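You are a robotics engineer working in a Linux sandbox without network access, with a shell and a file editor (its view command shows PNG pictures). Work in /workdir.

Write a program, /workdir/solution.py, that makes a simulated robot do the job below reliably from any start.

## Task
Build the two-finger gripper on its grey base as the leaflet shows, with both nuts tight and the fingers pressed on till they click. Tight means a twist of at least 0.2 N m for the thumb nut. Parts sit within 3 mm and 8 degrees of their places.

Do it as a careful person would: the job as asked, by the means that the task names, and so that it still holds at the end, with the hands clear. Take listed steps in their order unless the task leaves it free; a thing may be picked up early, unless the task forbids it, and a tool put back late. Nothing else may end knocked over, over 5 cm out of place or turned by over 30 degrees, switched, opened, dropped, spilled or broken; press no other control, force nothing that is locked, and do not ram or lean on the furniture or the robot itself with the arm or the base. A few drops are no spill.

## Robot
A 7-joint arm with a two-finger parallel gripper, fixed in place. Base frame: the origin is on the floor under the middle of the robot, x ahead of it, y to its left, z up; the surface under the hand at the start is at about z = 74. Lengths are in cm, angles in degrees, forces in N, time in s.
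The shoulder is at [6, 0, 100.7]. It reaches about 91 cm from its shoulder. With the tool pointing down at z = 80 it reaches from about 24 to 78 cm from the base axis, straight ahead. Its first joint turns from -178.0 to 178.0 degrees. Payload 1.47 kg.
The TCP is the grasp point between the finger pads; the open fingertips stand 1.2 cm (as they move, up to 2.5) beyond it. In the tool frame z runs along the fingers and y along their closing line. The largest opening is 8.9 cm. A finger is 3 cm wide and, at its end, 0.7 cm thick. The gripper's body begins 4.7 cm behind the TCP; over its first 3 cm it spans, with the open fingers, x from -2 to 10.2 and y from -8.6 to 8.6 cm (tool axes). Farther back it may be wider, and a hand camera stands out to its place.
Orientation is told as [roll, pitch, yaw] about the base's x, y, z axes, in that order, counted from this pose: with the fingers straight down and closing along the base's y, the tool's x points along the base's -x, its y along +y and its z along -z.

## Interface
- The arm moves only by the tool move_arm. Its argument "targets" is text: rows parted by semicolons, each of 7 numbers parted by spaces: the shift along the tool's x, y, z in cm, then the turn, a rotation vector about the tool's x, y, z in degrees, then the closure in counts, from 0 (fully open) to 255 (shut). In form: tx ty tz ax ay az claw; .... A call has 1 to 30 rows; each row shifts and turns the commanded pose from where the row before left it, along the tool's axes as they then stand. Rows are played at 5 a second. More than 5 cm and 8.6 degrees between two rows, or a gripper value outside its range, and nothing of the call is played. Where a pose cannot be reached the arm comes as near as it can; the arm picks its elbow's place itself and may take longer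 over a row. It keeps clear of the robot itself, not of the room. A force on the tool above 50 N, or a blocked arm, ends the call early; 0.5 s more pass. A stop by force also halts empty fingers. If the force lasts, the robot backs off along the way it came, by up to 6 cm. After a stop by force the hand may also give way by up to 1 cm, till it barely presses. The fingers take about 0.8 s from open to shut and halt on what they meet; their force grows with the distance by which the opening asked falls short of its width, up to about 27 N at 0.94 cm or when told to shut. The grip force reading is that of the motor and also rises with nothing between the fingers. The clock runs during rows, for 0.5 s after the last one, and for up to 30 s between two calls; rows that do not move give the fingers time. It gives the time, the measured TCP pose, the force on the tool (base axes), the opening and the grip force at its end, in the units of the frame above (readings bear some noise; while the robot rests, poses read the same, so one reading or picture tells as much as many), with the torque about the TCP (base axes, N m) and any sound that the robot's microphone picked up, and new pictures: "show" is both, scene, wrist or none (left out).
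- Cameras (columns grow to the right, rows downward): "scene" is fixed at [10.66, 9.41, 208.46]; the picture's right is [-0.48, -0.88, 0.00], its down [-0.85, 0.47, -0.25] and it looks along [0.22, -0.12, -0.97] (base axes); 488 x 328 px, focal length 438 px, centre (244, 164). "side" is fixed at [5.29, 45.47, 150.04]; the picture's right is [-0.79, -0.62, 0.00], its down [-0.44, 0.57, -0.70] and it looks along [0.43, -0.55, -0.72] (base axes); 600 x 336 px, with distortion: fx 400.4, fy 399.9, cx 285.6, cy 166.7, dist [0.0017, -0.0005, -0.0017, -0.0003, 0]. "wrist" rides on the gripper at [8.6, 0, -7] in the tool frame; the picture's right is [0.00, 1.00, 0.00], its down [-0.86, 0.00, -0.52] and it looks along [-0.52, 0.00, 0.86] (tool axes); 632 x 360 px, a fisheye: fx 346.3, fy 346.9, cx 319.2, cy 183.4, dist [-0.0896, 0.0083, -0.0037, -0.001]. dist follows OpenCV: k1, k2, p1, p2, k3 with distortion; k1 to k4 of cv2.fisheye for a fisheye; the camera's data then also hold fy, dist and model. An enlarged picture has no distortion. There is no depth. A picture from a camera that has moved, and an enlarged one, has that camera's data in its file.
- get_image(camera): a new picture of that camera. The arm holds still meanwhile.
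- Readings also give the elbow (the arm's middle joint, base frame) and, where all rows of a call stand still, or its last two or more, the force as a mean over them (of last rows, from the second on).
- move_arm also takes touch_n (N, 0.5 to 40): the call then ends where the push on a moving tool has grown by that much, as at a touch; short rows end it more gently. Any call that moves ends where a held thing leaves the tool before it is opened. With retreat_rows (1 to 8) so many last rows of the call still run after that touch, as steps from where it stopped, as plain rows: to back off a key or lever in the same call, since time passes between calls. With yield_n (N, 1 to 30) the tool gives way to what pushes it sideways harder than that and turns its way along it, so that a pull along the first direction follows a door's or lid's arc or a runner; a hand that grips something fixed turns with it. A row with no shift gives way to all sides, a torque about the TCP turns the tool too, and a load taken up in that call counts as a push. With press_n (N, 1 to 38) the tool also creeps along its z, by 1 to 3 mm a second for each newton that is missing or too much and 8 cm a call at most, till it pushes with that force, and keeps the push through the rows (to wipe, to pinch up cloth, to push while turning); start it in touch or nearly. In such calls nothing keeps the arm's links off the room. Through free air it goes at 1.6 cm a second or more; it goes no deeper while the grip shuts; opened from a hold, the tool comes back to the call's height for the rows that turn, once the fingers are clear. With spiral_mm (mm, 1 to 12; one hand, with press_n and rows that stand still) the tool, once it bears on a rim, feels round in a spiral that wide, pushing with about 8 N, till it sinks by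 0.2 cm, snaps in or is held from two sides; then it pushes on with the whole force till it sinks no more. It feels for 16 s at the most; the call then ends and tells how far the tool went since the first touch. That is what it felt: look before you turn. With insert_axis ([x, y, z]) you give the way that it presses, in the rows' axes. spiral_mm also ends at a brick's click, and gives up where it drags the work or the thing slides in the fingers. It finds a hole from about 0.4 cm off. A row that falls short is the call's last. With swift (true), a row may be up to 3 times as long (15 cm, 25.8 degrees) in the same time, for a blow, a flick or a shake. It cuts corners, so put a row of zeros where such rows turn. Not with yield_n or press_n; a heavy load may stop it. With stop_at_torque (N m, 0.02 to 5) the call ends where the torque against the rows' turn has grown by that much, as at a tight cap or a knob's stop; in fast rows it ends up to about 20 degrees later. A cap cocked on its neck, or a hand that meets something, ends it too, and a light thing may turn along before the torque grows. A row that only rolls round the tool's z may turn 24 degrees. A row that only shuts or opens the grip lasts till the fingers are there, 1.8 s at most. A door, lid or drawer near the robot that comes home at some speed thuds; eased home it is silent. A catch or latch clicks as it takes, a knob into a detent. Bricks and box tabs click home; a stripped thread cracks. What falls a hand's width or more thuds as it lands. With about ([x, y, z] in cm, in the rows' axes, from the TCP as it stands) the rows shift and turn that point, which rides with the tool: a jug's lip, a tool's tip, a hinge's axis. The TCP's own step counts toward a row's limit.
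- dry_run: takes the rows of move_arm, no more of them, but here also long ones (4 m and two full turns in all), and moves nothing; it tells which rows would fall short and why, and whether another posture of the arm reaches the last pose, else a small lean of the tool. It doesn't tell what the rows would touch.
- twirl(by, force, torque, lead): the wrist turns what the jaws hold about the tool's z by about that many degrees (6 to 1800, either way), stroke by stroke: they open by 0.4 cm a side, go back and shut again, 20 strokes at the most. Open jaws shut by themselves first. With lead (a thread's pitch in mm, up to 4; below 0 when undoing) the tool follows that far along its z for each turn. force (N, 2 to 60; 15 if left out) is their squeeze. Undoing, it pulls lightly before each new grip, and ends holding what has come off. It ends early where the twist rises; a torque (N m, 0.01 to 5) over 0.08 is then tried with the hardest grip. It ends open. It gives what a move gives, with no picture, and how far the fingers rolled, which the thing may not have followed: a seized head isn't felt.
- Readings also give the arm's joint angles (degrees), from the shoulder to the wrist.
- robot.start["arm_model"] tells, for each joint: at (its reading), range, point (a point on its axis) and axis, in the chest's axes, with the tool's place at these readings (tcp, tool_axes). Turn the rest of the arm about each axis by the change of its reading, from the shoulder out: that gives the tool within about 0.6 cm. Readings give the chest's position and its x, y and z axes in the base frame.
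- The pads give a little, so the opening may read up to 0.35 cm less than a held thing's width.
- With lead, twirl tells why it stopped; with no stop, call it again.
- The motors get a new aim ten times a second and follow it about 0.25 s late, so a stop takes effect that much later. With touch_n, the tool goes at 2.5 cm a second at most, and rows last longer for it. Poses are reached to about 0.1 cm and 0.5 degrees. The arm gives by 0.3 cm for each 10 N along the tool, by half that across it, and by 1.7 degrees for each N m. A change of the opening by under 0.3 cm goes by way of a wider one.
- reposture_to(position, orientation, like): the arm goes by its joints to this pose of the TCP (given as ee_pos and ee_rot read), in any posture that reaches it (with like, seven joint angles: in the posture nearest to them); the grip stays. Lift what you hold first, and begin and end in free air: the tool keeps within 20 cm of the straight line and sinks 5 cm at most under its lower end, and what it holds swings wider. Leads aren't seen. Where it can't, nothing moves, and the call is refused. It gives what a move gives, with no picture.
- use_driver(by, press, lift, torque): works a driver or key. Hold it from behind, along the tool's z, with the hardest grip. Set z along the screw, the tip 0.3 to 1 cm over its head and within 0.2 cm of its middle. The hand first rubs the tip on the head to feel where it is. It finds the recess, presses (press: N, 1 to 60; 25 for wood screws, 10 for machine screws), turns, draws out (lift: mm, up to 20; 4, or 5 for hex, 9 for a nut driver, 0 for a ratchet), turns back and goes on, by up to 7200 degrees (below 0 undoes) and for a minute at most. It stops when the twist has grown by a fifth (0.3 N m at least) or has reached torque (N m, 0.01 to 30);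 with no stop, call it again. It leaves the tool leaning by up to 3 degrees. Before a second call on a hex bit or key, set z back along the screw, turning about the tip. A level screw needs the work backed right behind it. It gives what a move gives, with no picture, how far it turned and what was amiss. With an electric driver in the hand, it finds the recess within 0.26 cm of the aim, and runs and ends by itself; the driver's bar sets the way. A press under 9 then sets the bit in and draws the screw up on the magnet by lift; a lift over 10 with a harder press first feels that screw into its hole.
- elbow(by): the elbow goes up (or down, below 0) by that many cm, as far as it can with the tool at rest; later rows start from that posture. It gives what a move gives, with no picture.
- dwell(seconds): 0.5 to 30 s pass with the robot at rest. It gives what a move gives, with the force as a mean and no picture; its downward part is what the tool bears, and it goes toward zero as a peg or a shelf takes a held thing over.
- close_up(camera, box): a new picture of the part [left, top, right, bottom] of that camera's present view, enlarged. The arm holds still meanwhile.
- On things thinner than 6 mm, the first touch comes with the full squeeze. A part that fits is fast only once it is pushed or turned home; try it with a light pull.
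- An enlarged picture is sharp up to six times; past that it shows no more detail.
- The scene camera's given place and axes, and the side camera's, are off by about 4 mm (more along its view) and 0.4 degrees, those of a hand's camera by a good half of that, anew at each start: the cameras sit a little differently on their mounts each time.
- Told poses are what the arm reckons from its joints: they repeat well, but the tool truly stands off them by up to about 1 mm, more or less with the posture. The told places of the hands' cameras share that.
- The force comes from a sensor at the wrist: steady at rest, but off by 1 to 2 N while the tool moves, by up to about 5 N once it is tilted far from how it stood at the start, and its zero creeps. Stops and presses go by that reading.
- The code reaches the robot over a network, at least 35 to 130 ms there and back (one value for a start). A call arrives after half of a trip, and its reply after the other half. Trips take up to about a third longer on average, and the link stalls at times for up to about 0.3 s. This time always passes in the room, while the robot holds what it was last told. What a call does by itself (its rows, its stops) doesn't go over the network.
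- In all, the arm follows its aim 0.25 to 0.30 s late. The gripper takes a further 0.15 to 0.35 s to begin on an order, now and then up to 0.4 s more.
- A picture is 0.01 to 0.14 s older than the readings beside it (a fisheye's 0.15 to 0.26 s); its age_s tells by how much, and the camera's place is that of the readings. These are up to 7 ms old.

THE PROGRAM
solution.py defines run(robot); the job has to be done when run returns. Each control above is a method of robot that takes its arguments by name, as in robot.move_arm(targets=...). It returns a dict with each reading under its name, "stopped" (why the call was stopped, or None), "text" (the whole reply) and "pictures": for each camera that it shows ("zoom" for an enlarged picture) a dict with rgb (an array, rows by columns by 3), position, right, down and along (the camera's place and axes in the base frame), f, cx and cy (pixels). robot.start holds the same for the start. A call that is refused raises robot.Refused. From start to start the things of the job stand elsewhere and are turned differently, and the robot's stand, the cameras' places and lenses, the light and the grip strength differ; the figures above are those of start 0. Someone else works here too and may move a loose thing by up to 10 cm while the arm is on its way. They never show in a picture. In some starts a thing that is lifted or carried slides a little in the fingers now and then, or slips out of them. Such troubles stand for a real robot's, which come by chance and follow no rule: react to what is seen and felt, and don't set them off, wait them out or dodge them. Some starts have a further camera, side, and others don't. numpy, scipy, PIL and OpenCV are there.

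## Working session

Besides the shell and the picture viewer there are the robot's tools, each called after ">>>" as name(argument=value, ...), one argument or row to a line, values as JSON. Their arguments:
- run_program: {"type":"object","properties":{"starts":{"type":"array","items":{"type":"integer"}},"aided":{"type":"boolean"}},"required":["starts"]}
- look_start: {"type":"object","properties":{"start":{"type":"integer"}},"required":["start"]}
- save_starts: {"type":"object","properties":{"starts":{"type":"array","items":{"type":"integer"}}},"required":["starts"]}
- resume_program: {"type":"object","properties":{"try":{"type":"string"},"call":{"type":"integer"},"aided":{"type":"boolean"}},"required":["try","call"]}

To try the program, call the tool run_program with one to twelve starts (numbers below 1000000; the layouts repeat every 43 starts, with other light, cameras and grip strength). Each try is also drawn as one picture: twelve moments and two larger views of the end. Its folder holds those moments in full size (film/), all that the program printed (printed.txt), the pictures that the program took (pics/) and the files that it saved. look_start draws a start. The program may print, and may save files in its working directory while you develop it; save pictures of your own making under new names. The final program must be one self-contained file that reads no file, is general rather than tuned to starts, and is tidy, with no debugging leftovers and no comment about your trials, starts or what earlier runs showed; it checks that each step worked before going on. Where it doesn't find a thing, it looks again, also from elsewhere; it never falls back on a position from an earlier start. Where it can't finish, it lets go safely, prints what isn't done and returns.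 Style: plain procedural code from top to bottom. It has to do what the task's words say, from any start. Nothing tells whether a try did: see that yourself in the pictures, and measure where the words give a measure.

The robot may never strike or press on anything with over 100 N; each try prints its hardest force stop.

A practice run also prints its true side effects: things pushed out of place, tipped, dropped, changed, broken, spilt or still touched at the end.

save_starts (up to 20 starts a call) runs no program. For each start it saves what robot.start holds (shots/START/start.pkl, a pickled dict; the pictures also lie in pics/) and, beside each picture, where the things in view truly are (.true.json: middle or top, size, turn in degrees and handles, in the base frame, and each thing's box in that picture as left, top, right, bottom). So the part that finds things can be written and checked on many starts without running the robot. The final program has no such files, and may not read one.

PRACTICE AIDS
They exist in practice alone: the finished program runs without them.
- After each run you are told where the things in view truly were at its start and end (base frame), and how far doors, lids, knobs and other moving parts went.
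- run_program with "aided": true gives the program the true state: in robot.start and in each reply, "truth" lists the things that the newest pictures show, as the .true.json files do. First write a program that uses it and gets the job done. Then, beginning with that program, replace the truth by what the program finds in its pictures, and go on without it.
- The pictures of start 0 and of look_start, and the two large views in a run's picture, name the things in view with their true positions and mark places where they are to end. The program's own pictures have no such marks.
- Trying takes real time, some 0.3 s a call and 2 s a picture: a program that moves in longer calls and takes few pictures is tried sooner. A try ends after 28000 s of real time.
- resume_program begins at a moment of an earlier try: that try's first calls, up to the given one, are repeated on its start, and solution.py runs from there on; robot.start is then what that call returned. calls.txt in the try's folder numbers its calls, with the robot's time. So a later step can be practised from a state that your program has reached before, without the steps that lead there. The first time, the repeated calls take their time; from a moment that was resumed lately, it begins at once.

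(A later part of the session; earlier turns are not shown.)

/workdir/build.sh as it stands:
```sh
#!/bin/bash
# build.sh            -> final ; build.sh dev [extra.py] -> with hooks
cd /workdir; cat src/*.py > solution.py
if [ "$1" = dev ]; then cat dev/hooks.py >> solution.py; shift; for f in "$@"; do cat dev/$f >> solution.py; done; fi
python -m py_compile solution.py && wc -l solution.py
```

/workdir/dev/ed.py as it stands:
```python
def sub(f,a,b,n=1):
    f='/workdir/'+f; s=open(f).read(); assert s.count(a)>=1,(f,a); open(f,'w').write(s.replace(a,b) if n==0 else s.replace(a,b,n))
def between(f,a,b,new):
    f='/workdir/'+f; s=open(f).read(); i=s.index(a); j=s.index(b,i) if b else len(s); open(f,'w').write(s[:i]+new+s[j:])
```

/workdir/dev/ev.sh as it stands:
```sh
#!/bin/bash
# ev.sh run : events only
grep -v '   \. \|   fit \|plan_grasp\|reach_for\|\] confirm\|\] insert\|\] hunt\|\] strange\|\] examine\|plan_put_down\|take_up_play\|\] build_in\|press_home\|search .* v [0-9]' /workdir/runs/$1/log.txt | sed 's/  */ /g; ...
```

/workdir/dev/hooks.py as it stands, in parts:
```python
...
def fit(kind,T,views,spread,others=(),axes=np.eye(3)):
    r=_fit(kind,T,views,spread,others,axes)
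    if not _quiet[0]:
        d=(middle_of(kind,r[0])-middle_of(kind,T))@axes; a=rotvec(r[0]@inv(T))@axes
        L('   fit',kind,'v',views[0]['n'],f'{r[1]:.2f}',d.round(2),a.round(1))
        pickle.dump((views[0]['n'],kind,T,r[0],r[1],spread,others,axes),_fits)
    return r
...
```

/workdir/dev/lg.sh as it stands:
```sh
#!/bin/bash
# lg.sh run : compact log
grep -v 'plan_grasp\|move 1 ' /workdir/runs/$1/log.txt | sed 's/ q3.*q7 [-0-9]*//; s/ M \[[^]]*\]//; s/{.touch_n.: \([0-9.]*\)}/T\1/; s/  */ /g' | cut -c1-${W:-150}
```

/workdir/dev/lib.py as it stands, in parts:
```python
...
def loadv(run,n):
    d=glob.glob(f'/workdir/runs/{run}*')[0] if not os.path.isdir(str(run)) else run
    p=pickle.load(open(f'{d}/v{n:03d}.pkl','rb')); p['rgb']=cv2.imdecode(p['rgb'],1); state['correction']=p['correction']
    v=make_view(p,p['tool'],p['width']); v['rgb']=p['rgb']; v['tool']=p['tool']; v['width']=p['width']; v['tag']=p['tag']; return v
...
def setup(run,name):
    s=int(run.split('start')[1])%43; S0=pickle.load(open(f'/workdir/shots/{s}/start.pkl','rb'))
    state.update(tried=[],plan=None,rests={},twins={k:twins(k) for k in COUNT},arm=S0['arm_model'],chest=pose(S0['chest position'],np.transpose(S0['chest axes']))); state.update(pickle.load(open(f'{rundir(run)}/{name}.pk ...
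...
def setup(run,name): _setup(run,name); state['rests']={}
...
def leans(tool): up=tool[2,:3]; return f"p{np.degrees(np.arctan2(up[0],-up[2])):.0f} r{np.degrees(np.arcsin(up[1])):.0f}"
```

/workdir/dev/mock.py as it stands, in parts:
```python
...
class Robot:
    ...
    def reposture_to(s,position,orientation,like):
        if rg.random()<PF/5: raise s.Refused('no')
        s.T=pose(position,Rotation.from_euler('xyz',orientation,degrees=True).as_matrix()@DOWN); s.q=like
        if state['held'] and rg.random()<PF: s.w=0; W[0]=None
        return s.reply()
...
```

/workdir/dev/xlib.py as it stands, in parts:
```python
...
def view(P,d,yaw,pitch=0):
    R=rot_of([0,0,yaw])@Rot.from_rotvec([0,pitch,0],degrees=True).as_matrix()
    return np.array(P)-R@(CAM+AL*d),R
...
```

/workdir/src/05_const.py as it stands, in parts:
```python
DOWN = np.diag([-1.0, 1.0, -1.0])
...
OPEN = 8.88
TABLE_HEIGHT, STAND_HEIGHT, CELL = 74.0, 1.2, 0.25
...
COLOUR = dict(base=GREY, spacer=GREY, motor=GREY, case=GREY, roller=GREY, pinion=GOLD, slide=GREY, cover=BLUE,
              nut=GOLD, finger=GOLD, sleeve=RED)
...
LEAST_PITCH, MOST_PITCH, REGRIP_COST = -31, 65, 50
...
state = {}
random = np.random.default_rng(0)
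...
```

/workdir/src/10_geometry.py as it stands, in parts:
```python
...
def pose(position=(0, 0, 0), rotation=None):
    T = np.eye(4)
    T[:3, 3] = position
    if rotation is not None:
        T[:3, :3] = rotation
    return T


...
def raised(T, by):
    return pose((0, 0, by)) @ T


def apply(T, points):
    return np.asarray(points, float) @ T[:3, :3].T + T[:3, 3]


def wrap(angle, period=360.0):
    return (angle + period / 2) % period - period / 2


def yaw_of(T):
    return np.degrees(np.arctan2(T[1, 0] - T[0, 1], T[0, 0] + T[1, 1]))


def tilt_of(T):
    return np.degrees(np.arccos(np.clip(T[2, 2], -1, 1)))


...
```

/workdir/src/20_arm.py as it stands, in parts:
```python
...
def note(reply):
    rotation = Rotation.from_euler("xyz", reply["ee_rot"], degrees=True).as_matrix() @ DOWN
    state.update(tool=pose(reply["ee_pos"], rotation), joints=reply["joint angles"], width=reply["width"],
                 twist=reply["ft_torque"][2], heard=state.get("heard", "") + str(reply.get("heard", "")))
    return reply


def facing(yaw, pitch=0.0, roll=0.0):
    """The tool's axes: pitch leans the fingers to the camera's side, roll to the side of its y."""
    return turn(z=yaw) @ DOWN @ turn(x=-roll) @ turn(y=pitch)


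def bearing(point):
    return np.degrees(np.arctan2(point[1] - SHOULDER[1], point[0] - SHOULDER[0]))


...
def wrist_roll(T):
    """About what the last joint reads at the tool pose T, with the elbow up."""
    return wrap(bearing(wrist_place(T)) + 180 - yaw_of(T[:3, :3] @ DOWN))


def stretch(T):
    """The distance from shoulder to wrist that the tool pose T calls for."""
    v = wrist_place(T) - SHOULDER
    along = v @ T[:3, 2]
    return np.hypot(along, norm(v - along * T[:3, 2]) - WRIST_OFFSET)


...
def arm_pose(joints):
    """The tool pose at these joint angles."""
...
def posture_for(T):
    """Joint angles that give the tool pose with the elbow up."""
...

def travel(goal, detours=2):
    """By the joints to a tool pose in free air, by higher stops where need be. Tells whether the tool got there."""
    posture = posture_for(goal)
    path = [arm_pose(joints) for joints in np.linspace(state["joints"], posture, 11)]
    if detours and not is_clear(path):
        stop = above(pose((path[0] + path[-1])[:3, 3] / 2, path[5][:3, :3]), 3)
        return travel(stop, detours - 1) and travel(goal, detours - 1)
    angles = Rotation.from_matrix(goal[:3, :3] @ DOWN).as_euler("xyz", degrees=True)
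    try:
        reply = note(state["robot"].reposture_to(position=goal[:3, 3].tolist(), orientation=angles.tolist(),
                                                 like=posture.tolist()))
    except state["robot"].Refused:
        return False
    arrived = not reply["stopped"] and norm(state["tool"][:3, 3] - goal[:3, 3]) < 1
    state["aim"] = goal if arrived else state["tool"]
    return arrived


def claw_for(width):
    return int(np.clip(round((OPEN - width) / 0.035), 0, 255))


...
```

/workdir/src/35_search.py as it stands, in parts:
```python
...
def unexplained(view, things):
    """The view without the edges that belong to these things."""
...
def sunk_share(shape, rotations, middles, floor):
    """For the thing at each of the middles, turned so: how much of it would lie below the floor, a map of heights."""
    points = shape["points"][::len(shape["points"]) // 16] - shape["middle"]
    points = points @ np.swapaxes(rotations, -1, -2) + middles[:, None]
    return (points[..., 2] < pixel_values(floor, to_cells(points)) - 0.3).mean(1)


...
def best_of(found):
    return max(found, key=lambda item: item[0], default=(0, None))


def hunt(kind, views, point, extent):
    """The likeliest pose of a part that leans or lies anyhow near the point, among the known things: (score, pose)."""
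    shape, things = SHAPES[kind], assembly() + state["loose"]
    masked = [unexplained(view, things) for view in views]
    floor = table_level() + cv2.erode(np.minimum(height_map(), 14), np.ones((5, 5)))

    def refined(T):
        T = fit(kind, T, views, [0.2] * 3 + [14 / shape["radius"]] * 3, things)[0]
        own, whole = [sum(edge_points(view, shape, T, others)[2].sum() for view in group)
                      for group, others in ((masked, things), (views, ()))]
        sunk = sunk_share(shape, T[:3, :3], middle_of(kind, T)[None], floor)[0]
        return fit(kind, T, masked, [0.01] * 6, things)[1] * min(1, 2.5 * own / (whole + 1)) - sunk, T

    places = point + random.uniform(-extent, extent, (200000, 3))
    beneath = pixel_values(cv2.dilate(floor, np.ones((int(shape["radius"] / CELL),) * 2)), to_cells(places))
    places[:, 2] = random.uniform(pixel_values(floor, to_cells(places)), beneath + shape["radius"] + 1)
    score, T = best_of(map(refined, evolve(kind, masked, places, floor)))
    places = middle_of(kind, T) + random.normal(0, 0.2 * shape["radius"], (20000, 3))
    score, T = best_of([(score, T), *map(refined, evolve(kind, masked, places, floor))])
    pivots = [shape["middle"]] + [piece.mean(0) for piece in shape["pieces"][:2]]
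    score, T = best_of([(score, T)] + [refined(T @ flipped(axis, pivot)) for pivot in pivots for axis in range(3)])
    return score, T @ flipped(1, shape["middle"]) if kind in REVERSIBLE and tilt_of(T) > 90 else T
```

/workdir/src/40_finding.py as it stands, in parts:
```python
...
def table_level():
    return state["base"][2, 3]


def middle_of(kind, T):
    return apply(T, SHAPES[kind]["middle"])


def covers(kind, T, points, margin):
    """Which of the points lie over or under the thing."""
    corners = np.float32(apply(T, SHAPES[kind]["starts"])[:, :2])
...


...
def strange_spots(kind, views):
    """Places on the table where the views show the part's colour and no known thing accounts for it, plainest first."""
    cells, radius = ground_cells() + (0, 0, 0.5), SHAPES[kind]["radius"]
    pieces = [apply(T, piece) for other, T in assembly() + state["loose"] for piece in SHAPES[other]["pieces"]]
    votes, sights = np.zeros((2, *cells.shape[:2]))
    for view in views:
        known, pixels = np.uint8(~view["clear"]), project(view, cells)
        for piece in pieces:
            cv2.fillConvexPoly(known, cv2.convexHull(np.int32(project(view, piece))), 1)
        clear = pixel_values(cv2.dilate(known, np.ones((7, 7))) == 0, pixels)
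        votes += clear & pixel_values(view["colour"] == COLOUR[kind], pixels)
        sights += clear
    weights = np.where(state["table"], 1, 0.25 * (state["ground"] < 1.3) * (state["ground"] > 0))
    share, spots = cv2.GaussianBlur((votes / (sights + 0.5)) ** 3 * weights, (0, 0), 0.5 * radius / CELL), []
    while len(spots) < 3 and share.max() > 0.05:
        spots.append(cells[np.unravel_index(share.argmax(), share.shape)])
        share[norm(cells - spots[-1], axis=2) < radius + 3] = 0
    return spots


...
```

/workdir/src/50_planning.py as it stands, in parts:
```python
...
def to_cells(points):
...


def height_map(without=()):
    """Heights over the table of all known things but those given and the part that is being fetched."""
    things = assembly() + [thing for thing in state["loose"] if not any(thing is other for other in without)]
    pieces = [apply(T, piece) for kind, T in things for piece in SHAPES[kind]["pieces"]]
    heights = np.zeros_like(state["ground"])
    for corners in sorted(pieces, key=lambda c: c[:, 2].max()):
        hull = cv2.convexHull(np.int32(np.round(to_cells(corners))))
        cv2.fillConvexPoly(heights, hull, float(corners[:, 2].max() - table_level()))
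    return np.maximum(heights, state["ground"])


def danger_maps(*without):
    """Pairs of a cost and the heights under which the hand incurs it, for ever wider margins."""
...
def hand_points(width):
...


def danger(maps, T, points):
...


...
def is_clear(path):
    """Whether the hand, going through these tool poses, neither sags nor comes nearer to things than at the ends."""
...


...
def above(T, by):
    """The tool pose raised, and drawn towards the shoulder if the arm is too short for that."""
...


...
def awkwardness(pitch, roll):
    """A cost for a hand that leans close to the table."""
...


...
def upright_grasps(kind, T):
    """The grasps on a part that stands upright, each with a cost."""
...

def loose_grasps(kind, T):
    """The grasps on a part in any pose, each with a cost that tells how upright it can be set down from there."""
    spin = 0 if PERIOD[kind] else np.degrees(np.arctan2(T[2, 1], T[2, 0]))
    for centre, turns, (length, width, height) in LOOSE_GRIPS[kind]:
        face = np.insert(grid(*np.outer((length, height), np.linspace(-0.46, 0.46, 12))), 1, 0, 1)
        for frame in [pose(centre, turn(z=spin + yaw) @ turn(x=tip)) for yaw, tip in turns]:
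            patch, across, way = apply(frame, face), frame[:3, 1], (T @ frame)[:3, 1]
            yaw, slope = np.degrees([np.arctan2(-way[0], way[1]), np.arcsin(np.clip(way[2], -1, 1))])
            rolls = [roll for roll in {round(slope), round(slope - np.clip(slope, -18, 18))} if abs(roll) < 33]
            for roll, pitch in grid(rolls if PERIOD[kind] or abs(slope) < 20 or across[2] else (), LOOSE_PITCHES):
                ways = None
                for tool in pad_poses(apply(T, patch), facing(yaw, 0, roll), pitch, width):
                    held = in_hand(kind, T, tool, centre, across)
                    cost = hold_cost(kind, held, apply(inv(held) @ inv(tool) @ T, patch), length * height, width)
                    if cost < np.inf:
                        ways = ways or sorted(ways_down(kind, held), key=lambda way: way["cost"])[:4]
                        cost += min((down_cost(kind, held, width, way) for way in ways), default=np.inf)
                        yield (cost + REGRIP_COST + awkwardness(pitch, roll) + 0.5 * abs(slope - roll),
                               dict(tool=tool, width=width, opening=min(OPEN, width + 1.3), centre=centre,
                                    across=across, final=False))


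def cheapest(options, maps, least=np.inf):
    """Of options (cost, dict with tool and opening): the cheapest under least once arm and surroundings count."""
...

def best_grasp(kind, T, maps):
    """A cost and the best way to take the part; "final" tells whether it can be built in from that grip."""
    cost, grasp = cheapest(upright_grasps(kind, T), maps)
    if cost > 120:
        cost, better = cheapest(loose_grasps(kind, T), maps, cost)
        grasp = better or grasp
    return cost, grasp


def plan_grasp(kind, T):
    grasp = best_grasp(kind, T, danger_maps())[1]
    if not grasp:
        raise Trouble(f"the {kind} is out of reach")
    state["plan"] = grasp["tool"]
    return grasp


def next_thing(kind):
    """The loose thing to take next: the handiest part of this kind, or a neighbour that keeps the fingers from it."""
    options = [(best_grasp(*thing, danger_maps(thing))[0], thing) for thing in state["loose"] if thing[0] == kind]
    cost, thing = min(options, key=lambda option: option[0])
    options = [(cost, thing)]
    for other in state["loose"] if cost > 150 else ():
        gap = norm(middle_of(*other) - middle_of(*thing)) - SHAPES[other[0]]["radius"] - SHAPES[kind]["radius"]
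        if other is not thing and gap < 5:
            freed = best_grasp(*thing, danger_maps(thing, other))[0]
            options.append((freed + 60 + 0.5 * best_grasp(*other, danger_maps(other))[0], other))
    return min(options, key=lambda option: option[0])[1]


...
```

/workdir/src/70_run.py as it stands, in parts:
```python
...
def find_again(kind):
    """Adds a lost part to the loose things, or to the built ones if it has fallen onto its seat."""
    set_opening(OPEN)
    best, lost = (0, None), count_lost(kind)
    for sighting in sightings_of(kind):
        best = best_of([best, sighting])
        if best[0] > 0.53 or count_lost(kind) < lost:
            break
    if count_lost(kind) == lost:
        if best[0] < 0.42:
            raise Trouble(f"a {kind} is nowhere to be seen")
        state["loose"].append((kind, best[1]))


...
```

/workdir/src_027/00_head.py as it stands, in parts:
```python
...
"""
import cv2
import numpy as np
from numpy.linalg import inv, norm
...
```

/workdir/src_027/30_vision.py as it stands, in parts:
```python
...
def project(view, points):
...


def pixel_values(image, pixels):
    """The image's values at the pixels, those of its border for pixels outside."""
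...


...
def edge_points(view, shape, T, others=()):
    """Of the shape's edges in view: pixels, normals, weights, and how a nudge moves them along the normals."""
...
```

```bash
cd /workdir; cp -r src src_029; python - <<'E'
exec(open('dev/ed.py').read())
between('src/20_arm.py','def travel(','def claw_for','''def travel(goal, detours=2):
    """By the joints to a tool pose in free air, by higher stops where need be. Tells whether the tool got there."""
    posture = posture_for(goal)
    path = [arm_pose(joints) for joints in np.linspace(state["joints"], posture, 11)]
    if not detours or is_clear(path):
        angles = Rotation.from_matrix(goal[:3, :3] @ DOWN).as_euler("xyz", degrees=True)
        with suppress(state["robot"].Refused):
            reply = note(state["robot"].reposture_to(position=goal[:3, 3].tolist(), orientation=angles.tolist(),
                                                     like=posture.tolist()))
            arrived = not reply["stopped"] and norm(state["tool"][:3, 3] - goal[:3, 3]) < 1
            state["aim"] = goal if arrived else state["tool"]
            return arrived
    stop = above(pose((path[0] + path[-1])[:3, 3] / 2, path[5][:3, :3]), 3)
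    return detours > 0 and travel(stop, detours - 1) and travel(goal, detours - 1)


''')
sub('src/00_head.py','import cv2\n','from contextlib import suppress\n\nimport cv2\n')
between('src/35_search.py','    masked = [unexplained','    score, T = best_of(map','''    masked = [unexplained(view, things) for view in views]
    heights = table_level() + np.minimum(height_map(), 14)
    floor = cv2.erode(heights, np.ones((5, 5)))

    def refined(T):
        T = fit(kind, T, views, [0.2] * 3 + [14 / shape["radius"]] * 3, things)[0]
        middle = middle_of(kind, T)
        own, whole = [sum(edge_points(view, shape, T, others)[2].sum() for view in group)
                      for group, others in ((masked, things), (views, ()))]
        sights = sum(pixel_values(view["clear"], project(view, middle)) for view in views) * is_low(middle)
        share = fit(kind, T, masked, [0.01] * 6, things)[1] * min(1, 2.5 * own / (whole + 1), sights / 2)
        return share - sunk_share(shape, T[:3, :3], middle[None], floor)[0], T

    places = point + random.uniform(-extent, extent, (200000, 3))
    places = places[is_low(places)]
    beneath = pixel_values(cv2.dilate(heights, np.ones((int(shape["radius"] / CELL),) * 2)), to_cells(places))
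    places[:, 2] = random.uniform(pixel_values(floor, to_cells(places)), beneath + shape["radius"] + 1)
''')
sub('src/50_planning.py','def height_map(','''def is_low(points):
    """Whether the points are over the open table, and not over a large thing that stands on it."""
    return pixel_values(state["ground"], to_cells(points)) < 3


def height_map(''')
between('src/40_finding.py','        clear = pixel_values(cv2.dilate(known','    share, spots =','''        clear = pixel_values(cv2.dilate(known, np.ones((7, 7))) == 0, pixels)
        rays = view["camera"][:3, 3] - cells
        for height in (3, 6, 10, 15):
            clear &= pixel_values(state["ground"], to_cells(cells + height * rays / rays[..., 2:])) < height + 2
        votes += clear & pixel_values(view["colour"] == COLOUR[kind], pixels)
        sights += clear
    fringe = cv2.dilate(np.uint8(state["table"]), np.ones((13, 13))) * (state["ground"] < 1.3)
    weights = np.where(state["table"], 1, 0.25 * fringe)
''')
sub('src/70_run.py','if best[0] < 0.42:','if best[0] < 0.47:')
sub('src/50_planning.py','''    """The loose thing to take next: the handiest part of this kind, or a neighbour that keeps the fingers from it."""
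    options = [(best_grasp(*thing, danger_maps(thing))[0], thing) for thing in state["loose"] if thing[0] == kind]
    cost, thing = min(options, key=lambda option: option[0])
''','''    """The thing to take next: a part of this kind, first one that lies on the base, or a neighbour in its way."""
    things = [thing for thing in state["loose"] if thing[0] == kind]
    fallen = [thing for thing in things if covers("base", state["base"], middle_of(*thing), 0.5)]
    options = [(best_grasp(*thing, danger_maps(thing))[0], thing) for thing in fallen or things]
    cost, thing = min(options, key=lambda option: option[0])
''')
sub('src/50_planning.py','''def loose_grasps(kind, T):
    """The grasps on a part in any pose, each with a cost that tells how upright it can be set down from there."""
''','''def loose_grasps(kind, T, askew):
    """The grasps on a part in any pose, with the fingers so far askew; their costs tell how well it can be set down."""
''')
sub('src/50_planning.py','facing(yaw, 0, roll), pitch, width):','facing(yaw + askew, 0, roll), pitch, width):')
sub('src/50_planning.py','''                        yield (cost + REGRIP_COST + awkwardness(pitch, roll) + 0.5 * abs(slope - roll),
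                               dict(tool=tool, width=width, opening=min(OPEN, width + 1.3), centre=centre,
                                    across=across, final=False))
''','''                        cost += REGRIP_COST + awkwardness(pitch, roll) + 0.5 * abs(slope - roll) + 2 * abs(askew)
                        yield cost, dict(tool=tool, width=width, opening=min(OPEN, width + 1.3 + 0.1 * abs(askew)),
                                         centre=centre, across=across, final=False)
''')
sub('src/50_planning.py','''def best_grasp(kind, T, maps):
    """A cost and the best way to take the part; "final" tells whether it can be built in from that grip."""
    cost, grasp = cheapest(upright_grasps(kind, T), maps)
    if cost > 120:
        cost, better = cheapest(loose_grasps(kind, T), maps, cost)
        grasp = better or grasp
    return cost, grasp
''','''def best_grasp(kind, T, maps, skews=(0,)):
    """A cost and the best way to take the part; "final" tells whether it can be built in from that grip."""
    cost, grasp = cheapest(upright_grasps(kind, T), maps)
    for askew in skews:
        if cost > 120 + 8 * abs(askew):
            cost, better = cheapest(loose_grasps(kind, T, askew), maps, cost)
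            grasp = better or grasp
    return cost, grasp
''')
sub('src/50_planning.py','grasp = best_grasp(kind, T, danger_maps())[1]','grasp = best_grasp(kind, T, danger_maps(), (0, -20, 20, -38, 38))[1]')
E
cd dev; cat > /tmp/t.py <<'E'
exec(open('/workdir/dev/lib.py').read())
setup('029_start52','state664')
th=[t for t in state['loose'] if t[0]=='finger'][0]; state['loose']=[t for t in state['loose'] if t is not th]
k,T=th; t0=time.time()
c,g=best_grasp(k,T,danger_maps(),(0,-20,20,-38,38)); print(time.time()-t0)
print(f"{c:.0f} w{g['width']} {g['opening']} {leans(g['tool'])} stretch {stretch(raised(g['tool'],2)):.1f} roll {wrist_roll(g['tool']):.0f} aside {wrap(yaw_of(g['tool'][:3,:3]@DOWN)-bearing(T[:3,3])-180):.0f} danger {danger(danger_maps(),g['tool'],hand_points(g['opening']))}")
# perched sleeve
setup('029_start46','trouble730'); vs=[loadv('029_start46',n) for n in (161,162,163)]
for i in range(3):
    s,T=hunt('sleeve',vs,apply(state['base'],(0,0,4)),9); print(round(s,2),apply(inv(state['base']),middle_of('sleeve',T)).round(2),tilt_of(T))
c,g=best_grasp('sleeve',T,danger_maps(),(0,-20,20,-38,38)); print(c,leans(g['tool']),g['width'],g['centre'],danger(danger_maps(),g['tool'],hand_points(g['opening'])))
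# ghosts
setup('029_start61','trouble293'); vs=[loadv('029_start61',n) for n in (77,78,79)]; print([v['tag'] for v in vs],[apply(inv(state['base']),p)[:2].round() for p in strange_spots('slide',vs)])
vs=[loadv('029_start61',n) for n in (80,81,82)]; s,T=hunt('slide',vs,apply(state['base'],(-16,22,.5)),4); print(s,apply(inv(state['base']),middle_of('slide',T)).round(2))
setup('029_start57','trouble210'); 
for ns in ((59,60,61),range(77,85)):
    vs=[loadv('029_start57',n) for n in ns]; t0=time.time(); print([apply(inv(state['base']),p)[:2].round() for p in strange_spots('roller',vs)],time.time()-t0)
E
python /tmp/t.py
```

```text
0.8185360431671143
280 w0.8 4.1 p45 r0 stretch 64.1 roll -59 aside 51 danger 12.8
0.74 [-1.74 -0.4  13.9 ] 20.790016928973472
0.74 [-1.74 -0.4  13.9 ] 20.782811870302034
0.74 [-1.74 -0.4  13.9 ] 20.784485689891603
72.07719813725065 p0 r-18 2.3 (0, 0, 1.15) 3.92
['find_again', 'find_again', 'find_again'] [array([-16.,  21.]), array([-18., -18.])]
0.2939956193952655 [-11.91  19.26   1.53]
[array([-7., 19.]), array([-1., 19.]), array([-11.,  19.])] 0.13429808616638184
[array([-11.,  18.]), array([-49., -10.]), array([28., 23.])] 0.29526734352111816
```

```bash
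cd /workdir; nproc; free -g | head -2; ./build.sh dev; for s in 1 2 3; do (timeout 500 python dev/mock.py $s 0.0$((s*3)) 2>&1 | tail -3 | cut -c1-200) & done; wait
```

```text
2
               total        used        free      shared  buff/cache   available
Mem:               3           0           3           0           0           3
1857 solution.py
The gripper is built.
built 16 calls 352 19 s
Trying again: the sleeve has slipped out of the fingers.
The gripper is built.
built 16 calls 600 38 s
Trying again: the sleeve is no longer where it was.
Stopped: a cover doesn't show in its place. Not done: the last check.
built 16 calls 1040 113 s
```

>>> run_program(
  starts=[89,97,98,99,100,102,104,105],
  aided=true,
)

```text
start 89: the program ran to its end; ended at 1017 s after 500 calls; force stops 0; side effects: none; picture: runs/030_start89/film.png
truly, at the start (base frame, cm): gear motor middle [41.5, 10.4, 76.8], turned -71.0 degrees; gear case middle [54.1, 16.8, 74.9], turned 177.0 degrees; brass pinion middle [44.3, -33.6, 75.1], turned -140.0 degrees; slotted cover middle [57.1, -33.9, 75.4], turned -88.0 degrees; spacer tube middle [33.1, 23.4, 75.8], turned -177.0 degrees; guide roller middle [41.6, 3.5, 74.6], turned 100.0 degrees; toothed slide middle [43.6, -46.4, 75.6], turned -146.0 degrees; finger sleeve middle [39.3, -16.1, 75.2], turned -68.0 degrees; spacer tube middle [32.1, -20.5, 75.8], turned 20.0 degrees; guide roller middle [56.6, -3.5, 74.6], turned 97.0 degrees; toothed slide middle [36.7, -24.3, 75.6], turned 67.0 degrees; finger sleeve middle [41.9, -0.3, 75.2], turned -58.0 degrees; thumb nut middle [29.3, 15.9, 75.2], turned 54.0 degrees; gripper finger middle [59.3, -9.6, 77.1], turned -94.0 degrees; thumb nut middle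 [36.9, 17.5, 75.2], turned -67.0 degrees; gripper finger middle [34.4, -14.0, 77.1], turned 49.0 degrees
truly, at the end (base frame, cm): gear motor middle [49.0, -12.0, 77.8], turned -90.0 degrees; gear case middle [49.0, -12.0, 79.5], turned 90.0 degrees; brass pinion middle [49.0, -12.0, 80.3], turned -179.0 degrees; slotted cover middle [49.0, -12.0, 80.6], turned -90.0 degrees; spacer tube middle [49.0, -6.4, 76.8], turned -177.0 degrees; guide roller middle [49.0, -6.4, 79.7], turned 101.0 degrees; toothed slide middle [47.3, -13.3, 80.8], turned 90.0 degrees; finger sleeve middle [49.1, -10.2, 86.4], turned 90.0 degrees; spacer tube middle [49.0, -17.6, 76.8], turned 4.0 degrees; guide roller middle [49.0, -17.6, 79.8], turned -54.0 degrees; toothed slide middle [50.7, -10.7, 80.7], turned -90.0 degrees; finger sleeve middle [49.0, -13.8, 86.4], turned 90.0 degrees; thumb nut middle [49.0, -6.4, 82.0], turned 39.0 degrees; gripper finger middle [50.0, -10.2, 84.1], turned -90.0 degrees; thumb nut middle [49.0, -17.6, 82.0], turned 139.0 degrees; gripper finger middle [48.1, -13.9, 84.1], turned 90.0 degrees
Trying again: the motor is no longer where it was.
The gripper is built.

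start 97: the program ran to its end; ended at 1019 s after 494 calls; force stops 0; side effects: none; picture: runs/030_start97/film.png
truly, at the start (base frame, cm): gear motor middle [31.9, 53.1, 76.8], turned -75.0 degrees; gear case middle [44.2, 59.0, 74.9], turned -178.0 degrees; brass pinion middle [46.2, 27.3, 75.1], turned 51.0 degrees; slotted cover middle [68.3, 35.4, 75.4], turned -24.0 degrees; spacer tube middle [32.1, 29.4, 75.8], turned -167.0 degrees; guide roller middle [53.3, 33.6, 74.6], turned -155.0 degrees; toothed slide middle [62.2, 23.4, 75.6], turned 55.0 degrees; finger sleeve middle [38.8, 39.8, 75.2], turned -46.0 degrees; spacer tube middle [27.6, 62.7, 75.8], turned -132.0 degrees; guide roller middle [17.6, 66.4, 74.6], turned 54.0 degrees; toothed slide middle [43.9, 34.8, 75.6], turned 73.0 degrees; finger sleeve middle [28.7, 39.0, 75.2], turned -15.0 degrees; thumb nut middle [33.9, 69.5, 75.2], turned -155.0 degrees; gripper finger middle [56.4, 54.0, 77.1], turned 150.0 degrees; thumb nut middle [21.3, 54.6, 75.2], turned -142.0 degrees; gripper finger middle [21.5, 45.4, 77.1], turned 52.0 degrees
truly, at the end (base frame, cm): gear motor middle [46.7, 43.9, 77.8], turned -45.0 degrees; gear case middle [46.7, 43.8, 79.5], turned -45.0 degrees; brass pinion middle [46.7, 43.9, 80.3], turned -135.0 degrees; slotted cover middle [46.7, 43.8, 80.6], turned 135.0 degrees; spacer tube middle [42.7, 47.8, 76.8], turned -77.0 degrees; guide roller middle [42.7, 47.8, 79.8], turned 24.0 degrees; toothed slide middle [46.4, 41.8, 80.7], turned 135.0 degrees; finger sleeve middle [45.4, 45.1, 86.4], turned -44.0 degrees; spacer tube middle [50.7, 39.9, 76.8], turned 108.0 degrees; guide roller middle [50.7, 39.9, 79.7], turned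 -125.0 degrees; toothed slide middle [47.0, 45.9, 80.8], turned -46.0 degrees; finger sleeve middle [48.0, 42.6, 86.4], turned -46.0 degrees; thumb nut middle [50.6, 39.9, 82.0], turned 34.0 degrees; gripper finger middle [46.1, 45.8, 84.1], turned -44.0 degrees; thumb nut middle [42.7, 47.8, 82.0], turned -107.0 degrees; gripper finger middle [47.3, 42.0, 84.1], turned 134.0 degrees
The gripper is built.

start 98: the program ran to its end; ended at 1059 s after 514 calls; force stops 0; side effects: none; picture: runs/030_start98/film.png
truly, at the start (base frame, cm): gear motor middle [15.3, 67.5, 76.8], turned 1.0 degrees; gear case middle [27.8, 60.6, 74.9], turned -27.0 degrees; brass pinion middle [36.3, 25.6, 75.1], turned -4.0 degrees; slotted cover middle [49.3, 22.6, 75.4], turned -47.0 degrees; spacer tube middle [23.8, 45.8, 75.8], turned -174.0 degrees; guide roller middle [7.9, 43.5, 74.6], turned -45.0 degrees; toothed slide middle [58.4, 25.6, 75.6], turned -100.0 degrees; finger sleeve middle [25.6, 37.3, 75.2], turned -11.0 degrees; spacer tube middle [-5.3, 50.6, 75.8], turned -48.0 degrees; guide roller middle [37.8, 52.8, 74.6], turned -73.0 degrees; toothed slide middle [51.3, 41.0, 75.6], turned 170.0 degrees; finger sleeve middle [19.9, 51.8, 75.2], turned -43.0 degrees; thumb nut middle [11.6, 53.3, 75.2], turned 25.0 degrees; gripper finger middle [42.9, 47.7, 77.1], turned 74.0 degrees; thumb nut middle [12.8, 28.4, 75.2], turned -148.0 degrees; gripper finger middle [55.8, 9.4, 77.1], turned -90.0 degrees
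truly, at the end (base frame, cm): gear motor middle [36.1, 40.3, 77.8], turned 44.0 degrees; gear case middle [36.1, 40.3, 79.5], turned -45.0 degrees; brass pinion middle [36.1, 40.3, 80.3], turned 135.0 degrees; slotted cover middle [36.1, 40.3, 80.6], turned 135.0 degrees; spacer tube middle [40.1, 36.3, 76.8], turned 66.0 degrees; guide roller middle [32.1, 44.3, 79.8], turned -3.0 degrees; toothed slide middle [36.4, 42.4, 80.8], turned -45.0 degrees; finger sleeve middle [34.8, 41.6, 86.4], turned -46.0 degrees; spacer tube middle [32.1, 44.3, 76.8], turned -1.0 degrees; guide roller middle [40.0, 36.3, 79.7], turned 138.0 degrees; toothed slide middle [35.8, 38.2, 80.7], turned 135.0 degrees; finger sleeve middle [37.4, 39.0, 86.4], turned 135.0 degrees; thumb nut middle [40.0, 36.3, 82.0], turned -172.0 degrees; gripper finger middle [36.7, 38.3, 84.1], turned 135.0 degrees; thumb nut middle [32.1, 44.3, 82.0], turned -116.0 degrees; gripper finger middle [35.5, 42.2, 84.1], turned -46.0 degrees
Trying again: the sleeve has slipped out of the fingers.
The gripper is built.

start 99: the program ran to its end; ended at 1068 s after 532 calls; force stops 0; side effects: none; picture: runs/030_start99/film.png
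truly, at the start (base frame, cm): gear motor middle [58.0, 46.1, 76.8], turned -111.0 degrees; gear case middle [46.1, 53.1, 74.9], turned -177.0 degrees; brass pinion middle [59.5, 9.3, 75.1], turned 10.0 degrees; slotted cover middle [76.4, 25.1, 75.4], turned -15.0 degrees; spacer tube middle [61.7, 38.7, 75.8], turned -44.0 degrees; guide roller middle [49.6, 24.3, 74.6], turned -29.0 degrees; toothed slide middle [45.1, 19.8, 75.6], turned 71.0 degrees; finger sleeve middle [39.2, 27.5, 75.2], turned -48.0 degrees; spacer tube middle [38.8, 41.7, 75.8], turned 166.0 degrees; guide roller middle [29.2, 47.6, 74.6], turned 47.0 degrees; toothed slide middle [68.2, 10.1, 75.6], turned 44.0 degrees; finger sleeve middle [34.4, 30.2, 75.2], turned -15.0 degrees; thumb nut middle [23.5, 48.8, 75.2], turned 164.0 degrees; gripper finger middle [32.5, 23.2, 77.1], turned -170.0 degrees; thumb nut middle [28.0, 55.9, 75.2], turned 53.0 degrees; gripper finger middle [23.9, 33.8, 77.1], turned 162.0 degrees
truly, at the end (base frame, cm): gear motor middle [50.2, 33.2, 77.8], turned 136.0 degrees; gear case middle [50.2, 33.2, 79.5], turned 135.0 degrees; brass pinion middle [50.2, 33.2, 80.3], turned -42.0 degrees; slotted cover middle [50.2, 33.3, 80.6], turned -45.0 degrees; spacer tube middle [46.2, 37.2, 76.8], turned 62.0 degrees; guide roller middle [46.2, 37.2, 79.7], turned -133.0 degrees; toothed slide middle [50.0, 31.1, 80.8], turned 136.0 degrees; finger sleeve middle [51.5, 31.9, 86.4], turned -45.0 degrees; spacer tube middle [54.2, 29.2, 76.8], turned 76.0 degrees; guide roller middle [54.2, 29.3, 79.8], turned -12.0 degrees; toothed slide middle [50.5, 35.4, 80.7], turned -46.0 degrees; finger sleeve middle [48.9, 34.5, 86.4], turned -45.0 degrees; thumb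 nut middle [54.2, 29.3, 82.0], turned 58.0 degrees; gripper finger middle [49.6, 35.2, 84.1], turned -42.0 degrees; thumb nut middle [46.2, 37.2, 82.0], turned 27.0 degrees; gripper finger middle [50.9, 31.3, 84.1], turned 136.0 degrees
Trying again: the fingers meet something on the way to the motor.
The gripper is built.

start 100: the program ran to its end; ended at 945 s after 468 calls; force stops 0; side effects: none; picture: runs/030_start100/film.png
truly, at the start (base frame, cm): gear motor middle [29.8, 49.7, 76.8], turned -50.0 degrees; gear case middle [33.7, 58.4, 74.9], turned -53.0 degrees; brass pinion middle [26.9, 41.5, 75.1], turned 163.0 degrees; slotted cover middle [64.4, 21.8, 75.4], turned -47.0 degrees; spacer tube middle [34.3, 37.3, 75.8], turned 159.0 degrees; guide roller middle [55.9, 17.4, 74.6], turned -73.0 degrees; toothed slide middle [50.4, 11.8, 75.6], turned -123.0 degrees; finger sleeve middle [32.3, 26.3, 75.2], turned -13.0 degrees; spacer tube middle [8.8, 48.9, 75.8], turned 5.0 degrees; guide roller middle [21.5, 49.0, 74.6], turned 120.0 degrees; toothed slide middle [55.5, 41.4, 75.6], turned -21.0 degrees; finger sleeve middle [39.5, 27.7, 75.2], turned -73.0 degrees; thumb nut middle [38.0, 47.7, 75.2], turned 101.0 degrees; gripper finger middle [44.9, 28.3, 77.1], turned -126.0 degrees; thumb nut middle [15.1, 42.4, 75.2], turned 140.0 degrees; gripper finger middle [46.7, 53.1, 77.1], turned -77.0 degrees
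truly, at the end (base frame, cm): gear motor middle [46.7, 36.8, 77.8], turned -135.0 degrees; gear case middle [46.7, 36.8, 79.5], turned 135.0 degrees; brass pinion middle [46.7, 36.8, 80.3], turned 48.0 degrees; slotted cover middle [46.7, 36.8, 80.6], turned -45.0 degrees; spacer tube middle [50.7, 32.8, 76.8], turned 41.0 degrees; guide roller middle [42.7, 40.7, 79.7], turned 31.0 degrees; toothed slide middle [46.5, 34.5, 80.8], turned 135.0 degrees; finger sleeve middle [48.0, 35.3, 86.4], turned -45.0 degrees; spacer tube middle [42.7, 40.7, 76.8], turned 65.0 degrees; guide roller middle [50.6, 32.8, 79.8], turned 1.0 degrees; toothed slide middle [47.0, 38.9, 80.7], turned -45.0 degrees; finger sleeve middle [45.5, 38.1, 86.4], turned -44.0 degrees; thumb nut middle [50.6, 32.8, 82.0], turned -40.0 degrees; gripper finger middle [46.1, 38.7, 84.1], turned -44.0 degrees; thumb nut middle [42.7, 40.7, 82.0], turned 118.0 degrees; gripper finger middle [47.4, 34.7, 84.1], turned 135.0 degrees
The gripper is built.

start 102: the program ran to its end; ended at 1191 s after 575 calls; force stops 0; side effects: none; picture: runs/030_start102/film.png
truly, at the start (base frame, cm): gear motor middle [27.3, 59.0, 76.8], turned 5.0 degrees; gear case middle [42.3, 62.5, 74.9], turned -41.0 degrees; brass pinion middle [57.2, 18.1, 75.1], turned 104.0 degrees; slotted cover middle [69.5, 34.2, 75.4], turned -47.0 degrees; spacer tube middle [28.8, 50.5, 75.8], turned -3.0 degrees; guide roller middle [45.5, 24.2, 74.6], turned -67.0 degrees; toothed slide middle [59.8, 30.8, 75.6], turned 115.0 degrees; finger sleeve middle [34.3, 55.2, 75.2], turned -74.0 degrees; spacer tube middle [25.6, 36.4, 75.8], turned 33.0 degrees; guide roller middle [33.3, 70.4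, 74.6], turned 146.0 degrees; toothed slide middle [59.1, 46.5, 75.6], turned 24.0 degrees; finger sleeve middle [34.9, 41.3, 75.2], turned -39.0 degrees; thumb nut middle [18.8, 63.5, 75.2], turned 117.0 degrees; gripper finger middle [41.9, 29.0, 77.1], turned 154.0 degrees; thumb nut middle [23.5, 42.6, 75.2], turned 9.0 degrees; gripper finger middle [40.1, 50.8, 77.1], turned -11.0 degrees
truly, at the end (base frame, cm): gear motor middle [46.7, 43.9, 77.8], turned 44.0 degrees; gear case middle [46.7, 43.8, 79.5], turned -45.0 degrees; brass pinion middle [46.7, 43.8, 80.3], turned -134.0 degrees; slotted cover middle [46.7, 43.8, 80.6], turned 135.0 degrees; spacer tube middle [42.7, 47.8, 76.8], turned 72.0 degrees; guide roller middle [42.7, 47.8, 79.8], turned 99.0 degrees; toothed slide middle [47.0, 46.0, 80.8], turned -45.0 degrees; finger sleeve middle [48.0, 42.5, 86.4], turned 135.0 degrees; spacer tube middle [50.7, 39.9, 76.8], turned -87.0 degrees; guide roller middle [50.6, 39.9, 79.7], turned 21.0 degrees; toothed slide middle [46.4, 41.7, 80.7], turned 135.0 degrees; finger sleeve middle [45.4, 45.1, 86.4], turned -45.0 degrees; thumb nut middle [42.7, 47.8, 82.0], turned 151.0 degrees; gripper finger middle [46.1, 45.8, 84.1], turned -45.0 degrees; thumb nut middle [50.6, 39.9, 82.0], turned -170.0 degrees; gripper finger middle [47.3, 41.9, 84.1], turned 136.0 degrees
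Trying again: the sleeve has slipped out of the fingers.
The gripper is built.

start 104: the program ran to its end; ended at 1030 s after 481 calls; force stops 0; side effects: none; picture: runs/030_start104/film.png
truly, at the start (base frame, cm): gear motor middle [44.5, 15.7, 76.8], turned 84.0 degrees; gear case middle [29.4, 50.8, 74.9], turned -44.0 degrees; brass pinion middle [42.0, 47.0, 75.1], turned -122.0 degrees; slotted cover middle [57.8, 16.4, 75.4], turned -56.0 degrees; spacer tube middle [54.0, 33.8, 75.8], turned -49.0 degrees; guide roller middle [23.3, 34.7, 74.6], turned -144.0 degrees; toothed slide middle [70.1, 20.7, 75.6], turned -106.0 degrees; finger sleeve middle [41.4, 24.4, 75.2], turned -49.0 degrees; spacer tube middle [13.8, 45.4, 75.8], turned -52.0 degrees; guide roller middle [41.6, 7.5, 74.6], turned -160.0 degrees; toothed slide middle [62.9, 27.1, 75.6], turned 69.0 degrees; finger sleeve middle [29.6, 29.4, 75.2], turned -40.0 degrees; thumb nut middle [38.3, 28.0, 75.2], turned -146.0 degrees; gripper finger middle [27.6, 23.1, 77.1], turned 92.0 degrees; thumb nut middle [30.7, 18.3, 75.2], turned 131.0 degrees; gripper finger middle [37.5, 20.6, 77.1], turned -108.0 degrees
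truly, at the end (base frame, cm): gear motor middle [46.7, 29.7, 77.8], turned 45.0 degrees; gear case middle [46.7, 29.7, 79.5], turned 135.0 degrees; brass pinion middle [46.7, 29.7, 80.3], turned 135.0 degrees; slotted cover middle [46.7, 29.7, 80.6], turned -45.0 degrees; spacer tube middle [50.7, 25.7, 76.8], turned -138.0 degrees; guide roller middle [42.7, 33.6, 79.7], turned -70.0 degrees; toothed slide middle [46.4, 27.6, 80.8], turned 134.0 degrees; finger sleeve middle [45.4, 30.9, 86.4], turned 135.0 degrees; spacer tube middle [42.7, 33.7, 76.8], turned -52.0 degrees; guide roller middle [50.6, 25.7, 79.8], turned 139.0 degrees; toothed slide middle [47.0, 31.7, 80.7], turned -45.0 degrees; finger sleeve middle [48.0, 28.4, 86.4], turned 136.0 degrees; thumb nut middle [42.7, 33.7, 82.0], turned 18.0 degrees; gripper finger middle [46.1, 31.6, 84.1], turned -45.0 degrees; thumb nut middle [50.6, 25.7, 82.0], turned 35.0 degrees; gripper finger middle [47.3, 27.7, 84.1], turned 136.0 degrees
The gripper is built.

start 105: the program ran to its end; ended at 478 s after 284 calls; force stops 0; side effects: grip pinion on the floor; picture: runs/030_start105/film.png
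truly, at the start (base frame, cm): gear motor middle [28.3, 49.2, 76.8], turned -52.0 degrees; gear case middle [33.3, 67.0, 74.9], turned -153.0 degrees; brass pinion middle [25.3, 20.9, 75.1], turned 61.0 degrees; slotted cover middle [57.9, 29.8, 75.4], turned -72.0 degrees; spacer tube middle [50.9, 41.6, 75.8], turned -15.0 degrees; guide roller middle [19.9, 53.0, 74.6], turned 50.0 degrees; toothed slide middle [46.8, 18.1, 75.6], turned -6.0 degrees; finger sleeve middle [27.9, 25.9, 75.2], turned -7.0 degrees; spacer tube middle [35.9, 48.1, 75.8], turned -3.0 degrees; guide roller middle [40.0, 45.2, 74.6], turned 166.0 degrees; toothed slide middle [46.9, 8.7, 75.6], turned 151.0 degrees; finger sleeve middle [26.2, 39.6, 75.2], turned -18.0 degrees; thumb nut middle [35.1, 26.1, 75.2], turned 48.0 degrees; gripper finger middle [33.0, 40.9, 77.1], turned -117.0 degrees; thumb nut middle [22.6, 44.7, 75.2], turned 6.0 degrees; gripper finger middle [60.1, 2.5, 77.1], turned 37.0 degrees
truly, at the end (base frame, cm): gear motor middle [43.2, 33.2, 77.8], turned 135.0 degrees; gear case middle [43.1, 33.3, 79.6], turned 135.0 degrees; brass pinion middle [33.6, 0.9, 1.2], turned 35.0 degrees; slotted cover middle [57.9, 29.8, 75.4], turned -72.0 degrees; spacer tube middle [47.1, 29.3, 76.8], turned -45.0 degrees; guide roller middle [47.1, 29.3, 79.8], turned -70.0 degrees; toothed slide middle [46.8, 18.1, 75.6], turned -6.0 degrees; finger sleeve middle [28.5, 26.5, 75.2], turned 28.0 degrees; spacer tube middle [39.1, 37.2, 76.8], turned 87.0 degrees; guide roller middle [39.2, 37.2, 79.8], turned -133.0 degrees; toothed slide middle [46.9, 8.7, 75.6], turned 151.0 degrees; finger sleeve middle [26.2, 39.6, 75.2], turned -18.0 degrees; thumb nut middle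 [35.1, 26.1, 75.2], turned 48.0 degrees; gripper finger middle [33.0, 40.9, 77.1], turned -117.0 degrees; thumb nut middle [22.6, 44.7, 75.2], turned 6.0 degrees; gripper finger middle [60.1, 2.5, 77.1], turned 37.0 degrees
Trying again: the pinion has slipped out of the fingers.
Stopped: a pinion is nowhere to be seen. Not done: pinion, slide, cover, nut, finger, sleeve.
```

```bash
cd /workdir; W=170 dev/lg.sh 030_start105 | grep -B14 -A5 "TROUBLE the pinion has" | grep -v 'fit '; echo; W=170 dev/lg.sh 030_start99 | grep -B10 -A3 "TROUBLE"; for s in 98 102; do dev/ev.sh 030_start$s | grep -v detour | grep -A22 TROUBLE | head -30; done
```

```text
[152 t266] -> -3.92 -21.30 3.78 | 0.0 0.0 -75.4 1.7 [0. 0. 1.3] True p0 r0 stretch 20.9 danger 0
[153 t269] . repo -3.94 -21.29 12.51 F [0.1, 0.1, -0.2] w 2.83 g 0.0 
[154 t271] . move 2 -3.94 -21.26 12.53 F [0.11, 0.01, -0.05] w 3.04 g 0.0 
[155 t271] search pinion v 43 [0.82, 0.75, 0.75, 0.08] [-0.04 0.01 0.03]
[155 t271] -> -3.96 -21.32 3.81 | 0.0 0.0 -73.7 1.7 [0. 0. 1.3] True p0 r0 stretch 20.9 danger 0
[155 t271] reach_for pinion
[156 t275] . move 9 T6 -3.96 -21.35 5.83 F [0.23, 0.15, -0.06] w 3.04 g 0.2 
[157 t277] . move 9 T5 -3.96 -21.32 3.78 F [0.16, 0.1, 0.08] w 3.04 g 0.0 
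[159 t279] . move 2 -3.96 -21.30 3.81 F [0.18, -0.05, 0.6] w 1.69 g 23.7 
[159 t279] build_in
[159 t279] line_up 0 0
[160 t282] . move 8 -4.01 -21.35 13.85 F [-0.14, -0.11, -0.33] w 1.69 g 23.8 
[161 t284] . repo -1.73 -6.64 15.42 F [0.3, -1.0, -1.6] w 0.0 g 19.2 heard: thud / stopped: the held thing left the tool
[161 t284] TROUBLE the pinion has slipped out of the fingers
[161 t284] TRUTH pinion [ 6.53 -31.28 -52.1 ] yaw -85.2 tilt 91 [20.3, 23.3]
[162 t285] . move 3 -1.77 -6.69 15.56 F [0.15, 0.0, -0.08] w 0.0 g 19.5 heard: thud, thud
[162 t285] find_again pinion
[163 t287] . move 2 -1.76 -6.68 15.56 F [0.14, -0.06, -0.11] w 8.89 g 0.0 
[164 t288] . repo 2.35 -4.04 23.46 F [-0.1, -0.1, 0.1] w 8.89 g 0.0 

[85 t141] TRUTH spacer [5.7 0.01 2.89] yaw 120.9 tilt 0 [75.0, 78.7]
[85 t141] take motor
[85 t141] -> -3.66 14.59 4.10 | -0.0 -0.0 -156.2 4.22 [0. 0. 1.6] True p0 r0 stretch 61.8 danger 0
[86 t145] . repo -3.68 14.56 12.53 F [0.5, -0.3, 0.0] w 2.69 g 0.0 
[87 t146] . move 2 -3.68 14.56 12.53 F [0.34, -0.39, -0.02] w 5.61 g 0.1 
[88 t146] search motor v 26 [0.81, 0.81, 0.81, 0.08] [ 0.03 -0.01 -0.07]
[88 t146] -> -3.63 14.60 4.03 | -0.0 -0.0 -156.1 4.22 [0. 0. 1.6] True p0 r0 stretch 61.9 danger 0
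[88 t146] reach_for motor
[89 t149] . move 6 T6 -3.61 14.58 9.06 F [0.3, -0.34, 0.02] w 5.61 g 0.0 
[90 t153] . move 19 T5 -3.65 14.62 5.87 F [-0.2, -1.0, 0.8] w 5.61 g 0.4 stopped in row 14: touch
[90 t153] TROUBLE the fingers meet something on the way to the motor
[90 t153] TRUTH spacer [-5.61 0.03 2.89] yaw 106.9 tilt 0 [75.0, 78.7]
[90 t153] TRUTH spacer [5.7 0.01 2.89] yaw 120.9 tilt 0 [75.0, 78.7]
[91 t155] . move 6 -3.64 14.64 12.57 F [0.15, -0.54, 0.2] w 5.61 g 0.1 
[425] TROUBLE the sleeve has slipped out of the fingers
[425] TRUTH sleeve [-5.29 -9.46 1.23] yaw 34.2 tilt 0
[425] TRUTH sleeve [-29.06 -3.6 0.83] yaw -86.8 tilt 90
[426] find_again sleeve
[436] -> [[-29.0, -4.0], [-42.0, 1.0]]
[445] search sleeve tilt 90 3 views [0.66, 0.52, 0.39, 0.39] [-29. -3.7 0.7]
[445] -> hunt 0.68 [-29. -3.7 0.7] tilt 91 v88
[445] -> examine 0.66 [-29. -3.7 0.7] tilt 90 v88
[445] TRUTH sleeve [-5.29 -9.46 1.23] yaw 34.2 tilt 0
[445] TRUTH sleeve [-29.06 -3.6 0.83] yaw -86.8 tilt 90
[445] take sleeve
[445] -> -5.23 -9.52 3.35 | 0.0 0.0 34.9 2.3 [0. 0. 0.8] True p0 r0 stretch 34.5 danger 11
[449] -> -5.25 -9.57 3.38 | 0.0 0.0 34.2 2.3 [0. 0. 0.8] True p0 r0 stretch 34.5 danger 4
[453] line_up 0 0
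[467] TRUTH sleeve [-1.81 0.11 12.43] yaw -0.8 tilt 0 [85.2, 87.6]
[467] TRUTH sleeve [-29.02 -3.6 0.83] yaw -86.8 tilt 90
[467] take sleeve
[467] -> -30.13 -3.72 3.01 | 0.6 -22.0 3.0 2.3 [0. 0. 1.2] False p-22 r0 stretch 57.9 danger 0
[470] -> -30.20 -3.73 3.01 | 0.5 -22.0 2.7 2.3 [0. 0. 1.2] False p-22 r0 stretch 58.0 danger 0
[474] put_down
[474] -> -28.69 -4.15 2.49 | 28.2 58.4 -46.1 p63 r-0 part tilt 5 -> 0 danger 0
[482] take sleeve
[482] -> -30.00 -2.50 3.33 | 0.0 0.0 -51.5 2.3 [0. 0. 0.8] True p0 r0 stretch 52.6 danger 0
[476] TROUBLE the sleeve has slipped out of the fingers
[476] TRUTH sleeve [-22.13 19.03 1.53] yaw -91.7 tilt 82
[476] TRUTH sleeve [ -6.57 -10.17 1.33] yaw 6.3 tilt 0
[477] find_again sleeve
[487] -> [[-22.0, 20.0]]
[497] search sleeve tilt 90 3 views [0.69, 0.52, 0.39, 0.35] [-21.8 21.2 0.8]
[497] -> hunt 0.71 [-21.8 21.1 0.8] tilt 90 v95
[497] -> examine 0.69 [-21.8 21.2 0.8] tilt 90 v95
[497] TRUTH sleeve [-21.93 21.08 0.93] yaw 64.3 tilt 90
[497] TRUTH sleeve [ -6.57 -10.17 1.33] yaw 6.3 tilt 0
[497] take sleeve
[497] -> -6.55 -10.14 3.40 | 0.0 0.0 6.7 2.3 [0. 0. 0.8] True p0 r0 stretch 42.9 danger 5
[501] -> -6.58 -10.16 3.39 | 0.0 0.0 6.3 2.3 [0. 0. 0.8] True p0 r0 stretch 42.8 danger 5
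[505] line_up 0 180
[516] TRUTH sleeve [-21.94 21.02 0.93] yaw 64.5 tilt 90
[516] TRUTH sleeve [-1.83 -0.03 12.53] yaw 0.5 tilt 0 [85.2, 87.6]
[516] take sleeve
[516] -> -21.93 19.36 2.95 | 36.4 34.4 -87.9 2.39 [0. 0. 1.2] False p45 r0 stretch 61.9 danger 10
[520] -> -21.97 19.34 2.95 | 36.4 34.4 -87.9 2.39 [0. 0. 1.2] False p45 r0 stretch 61.9 danger 10
[525] put_down
[525] -> -21.41 -3.29 3.23 | 10.9 33.3 -35.1 p34 r0 part tilt 90 -> 90 danger 0
[531] take sleeve
[531] -> -21.83 -1.59 3.01 | -24.2 -12.3 -124.4 2.3 [0. 0. 1.2] False p-22 r0 stretch 60.9 danger 0
```

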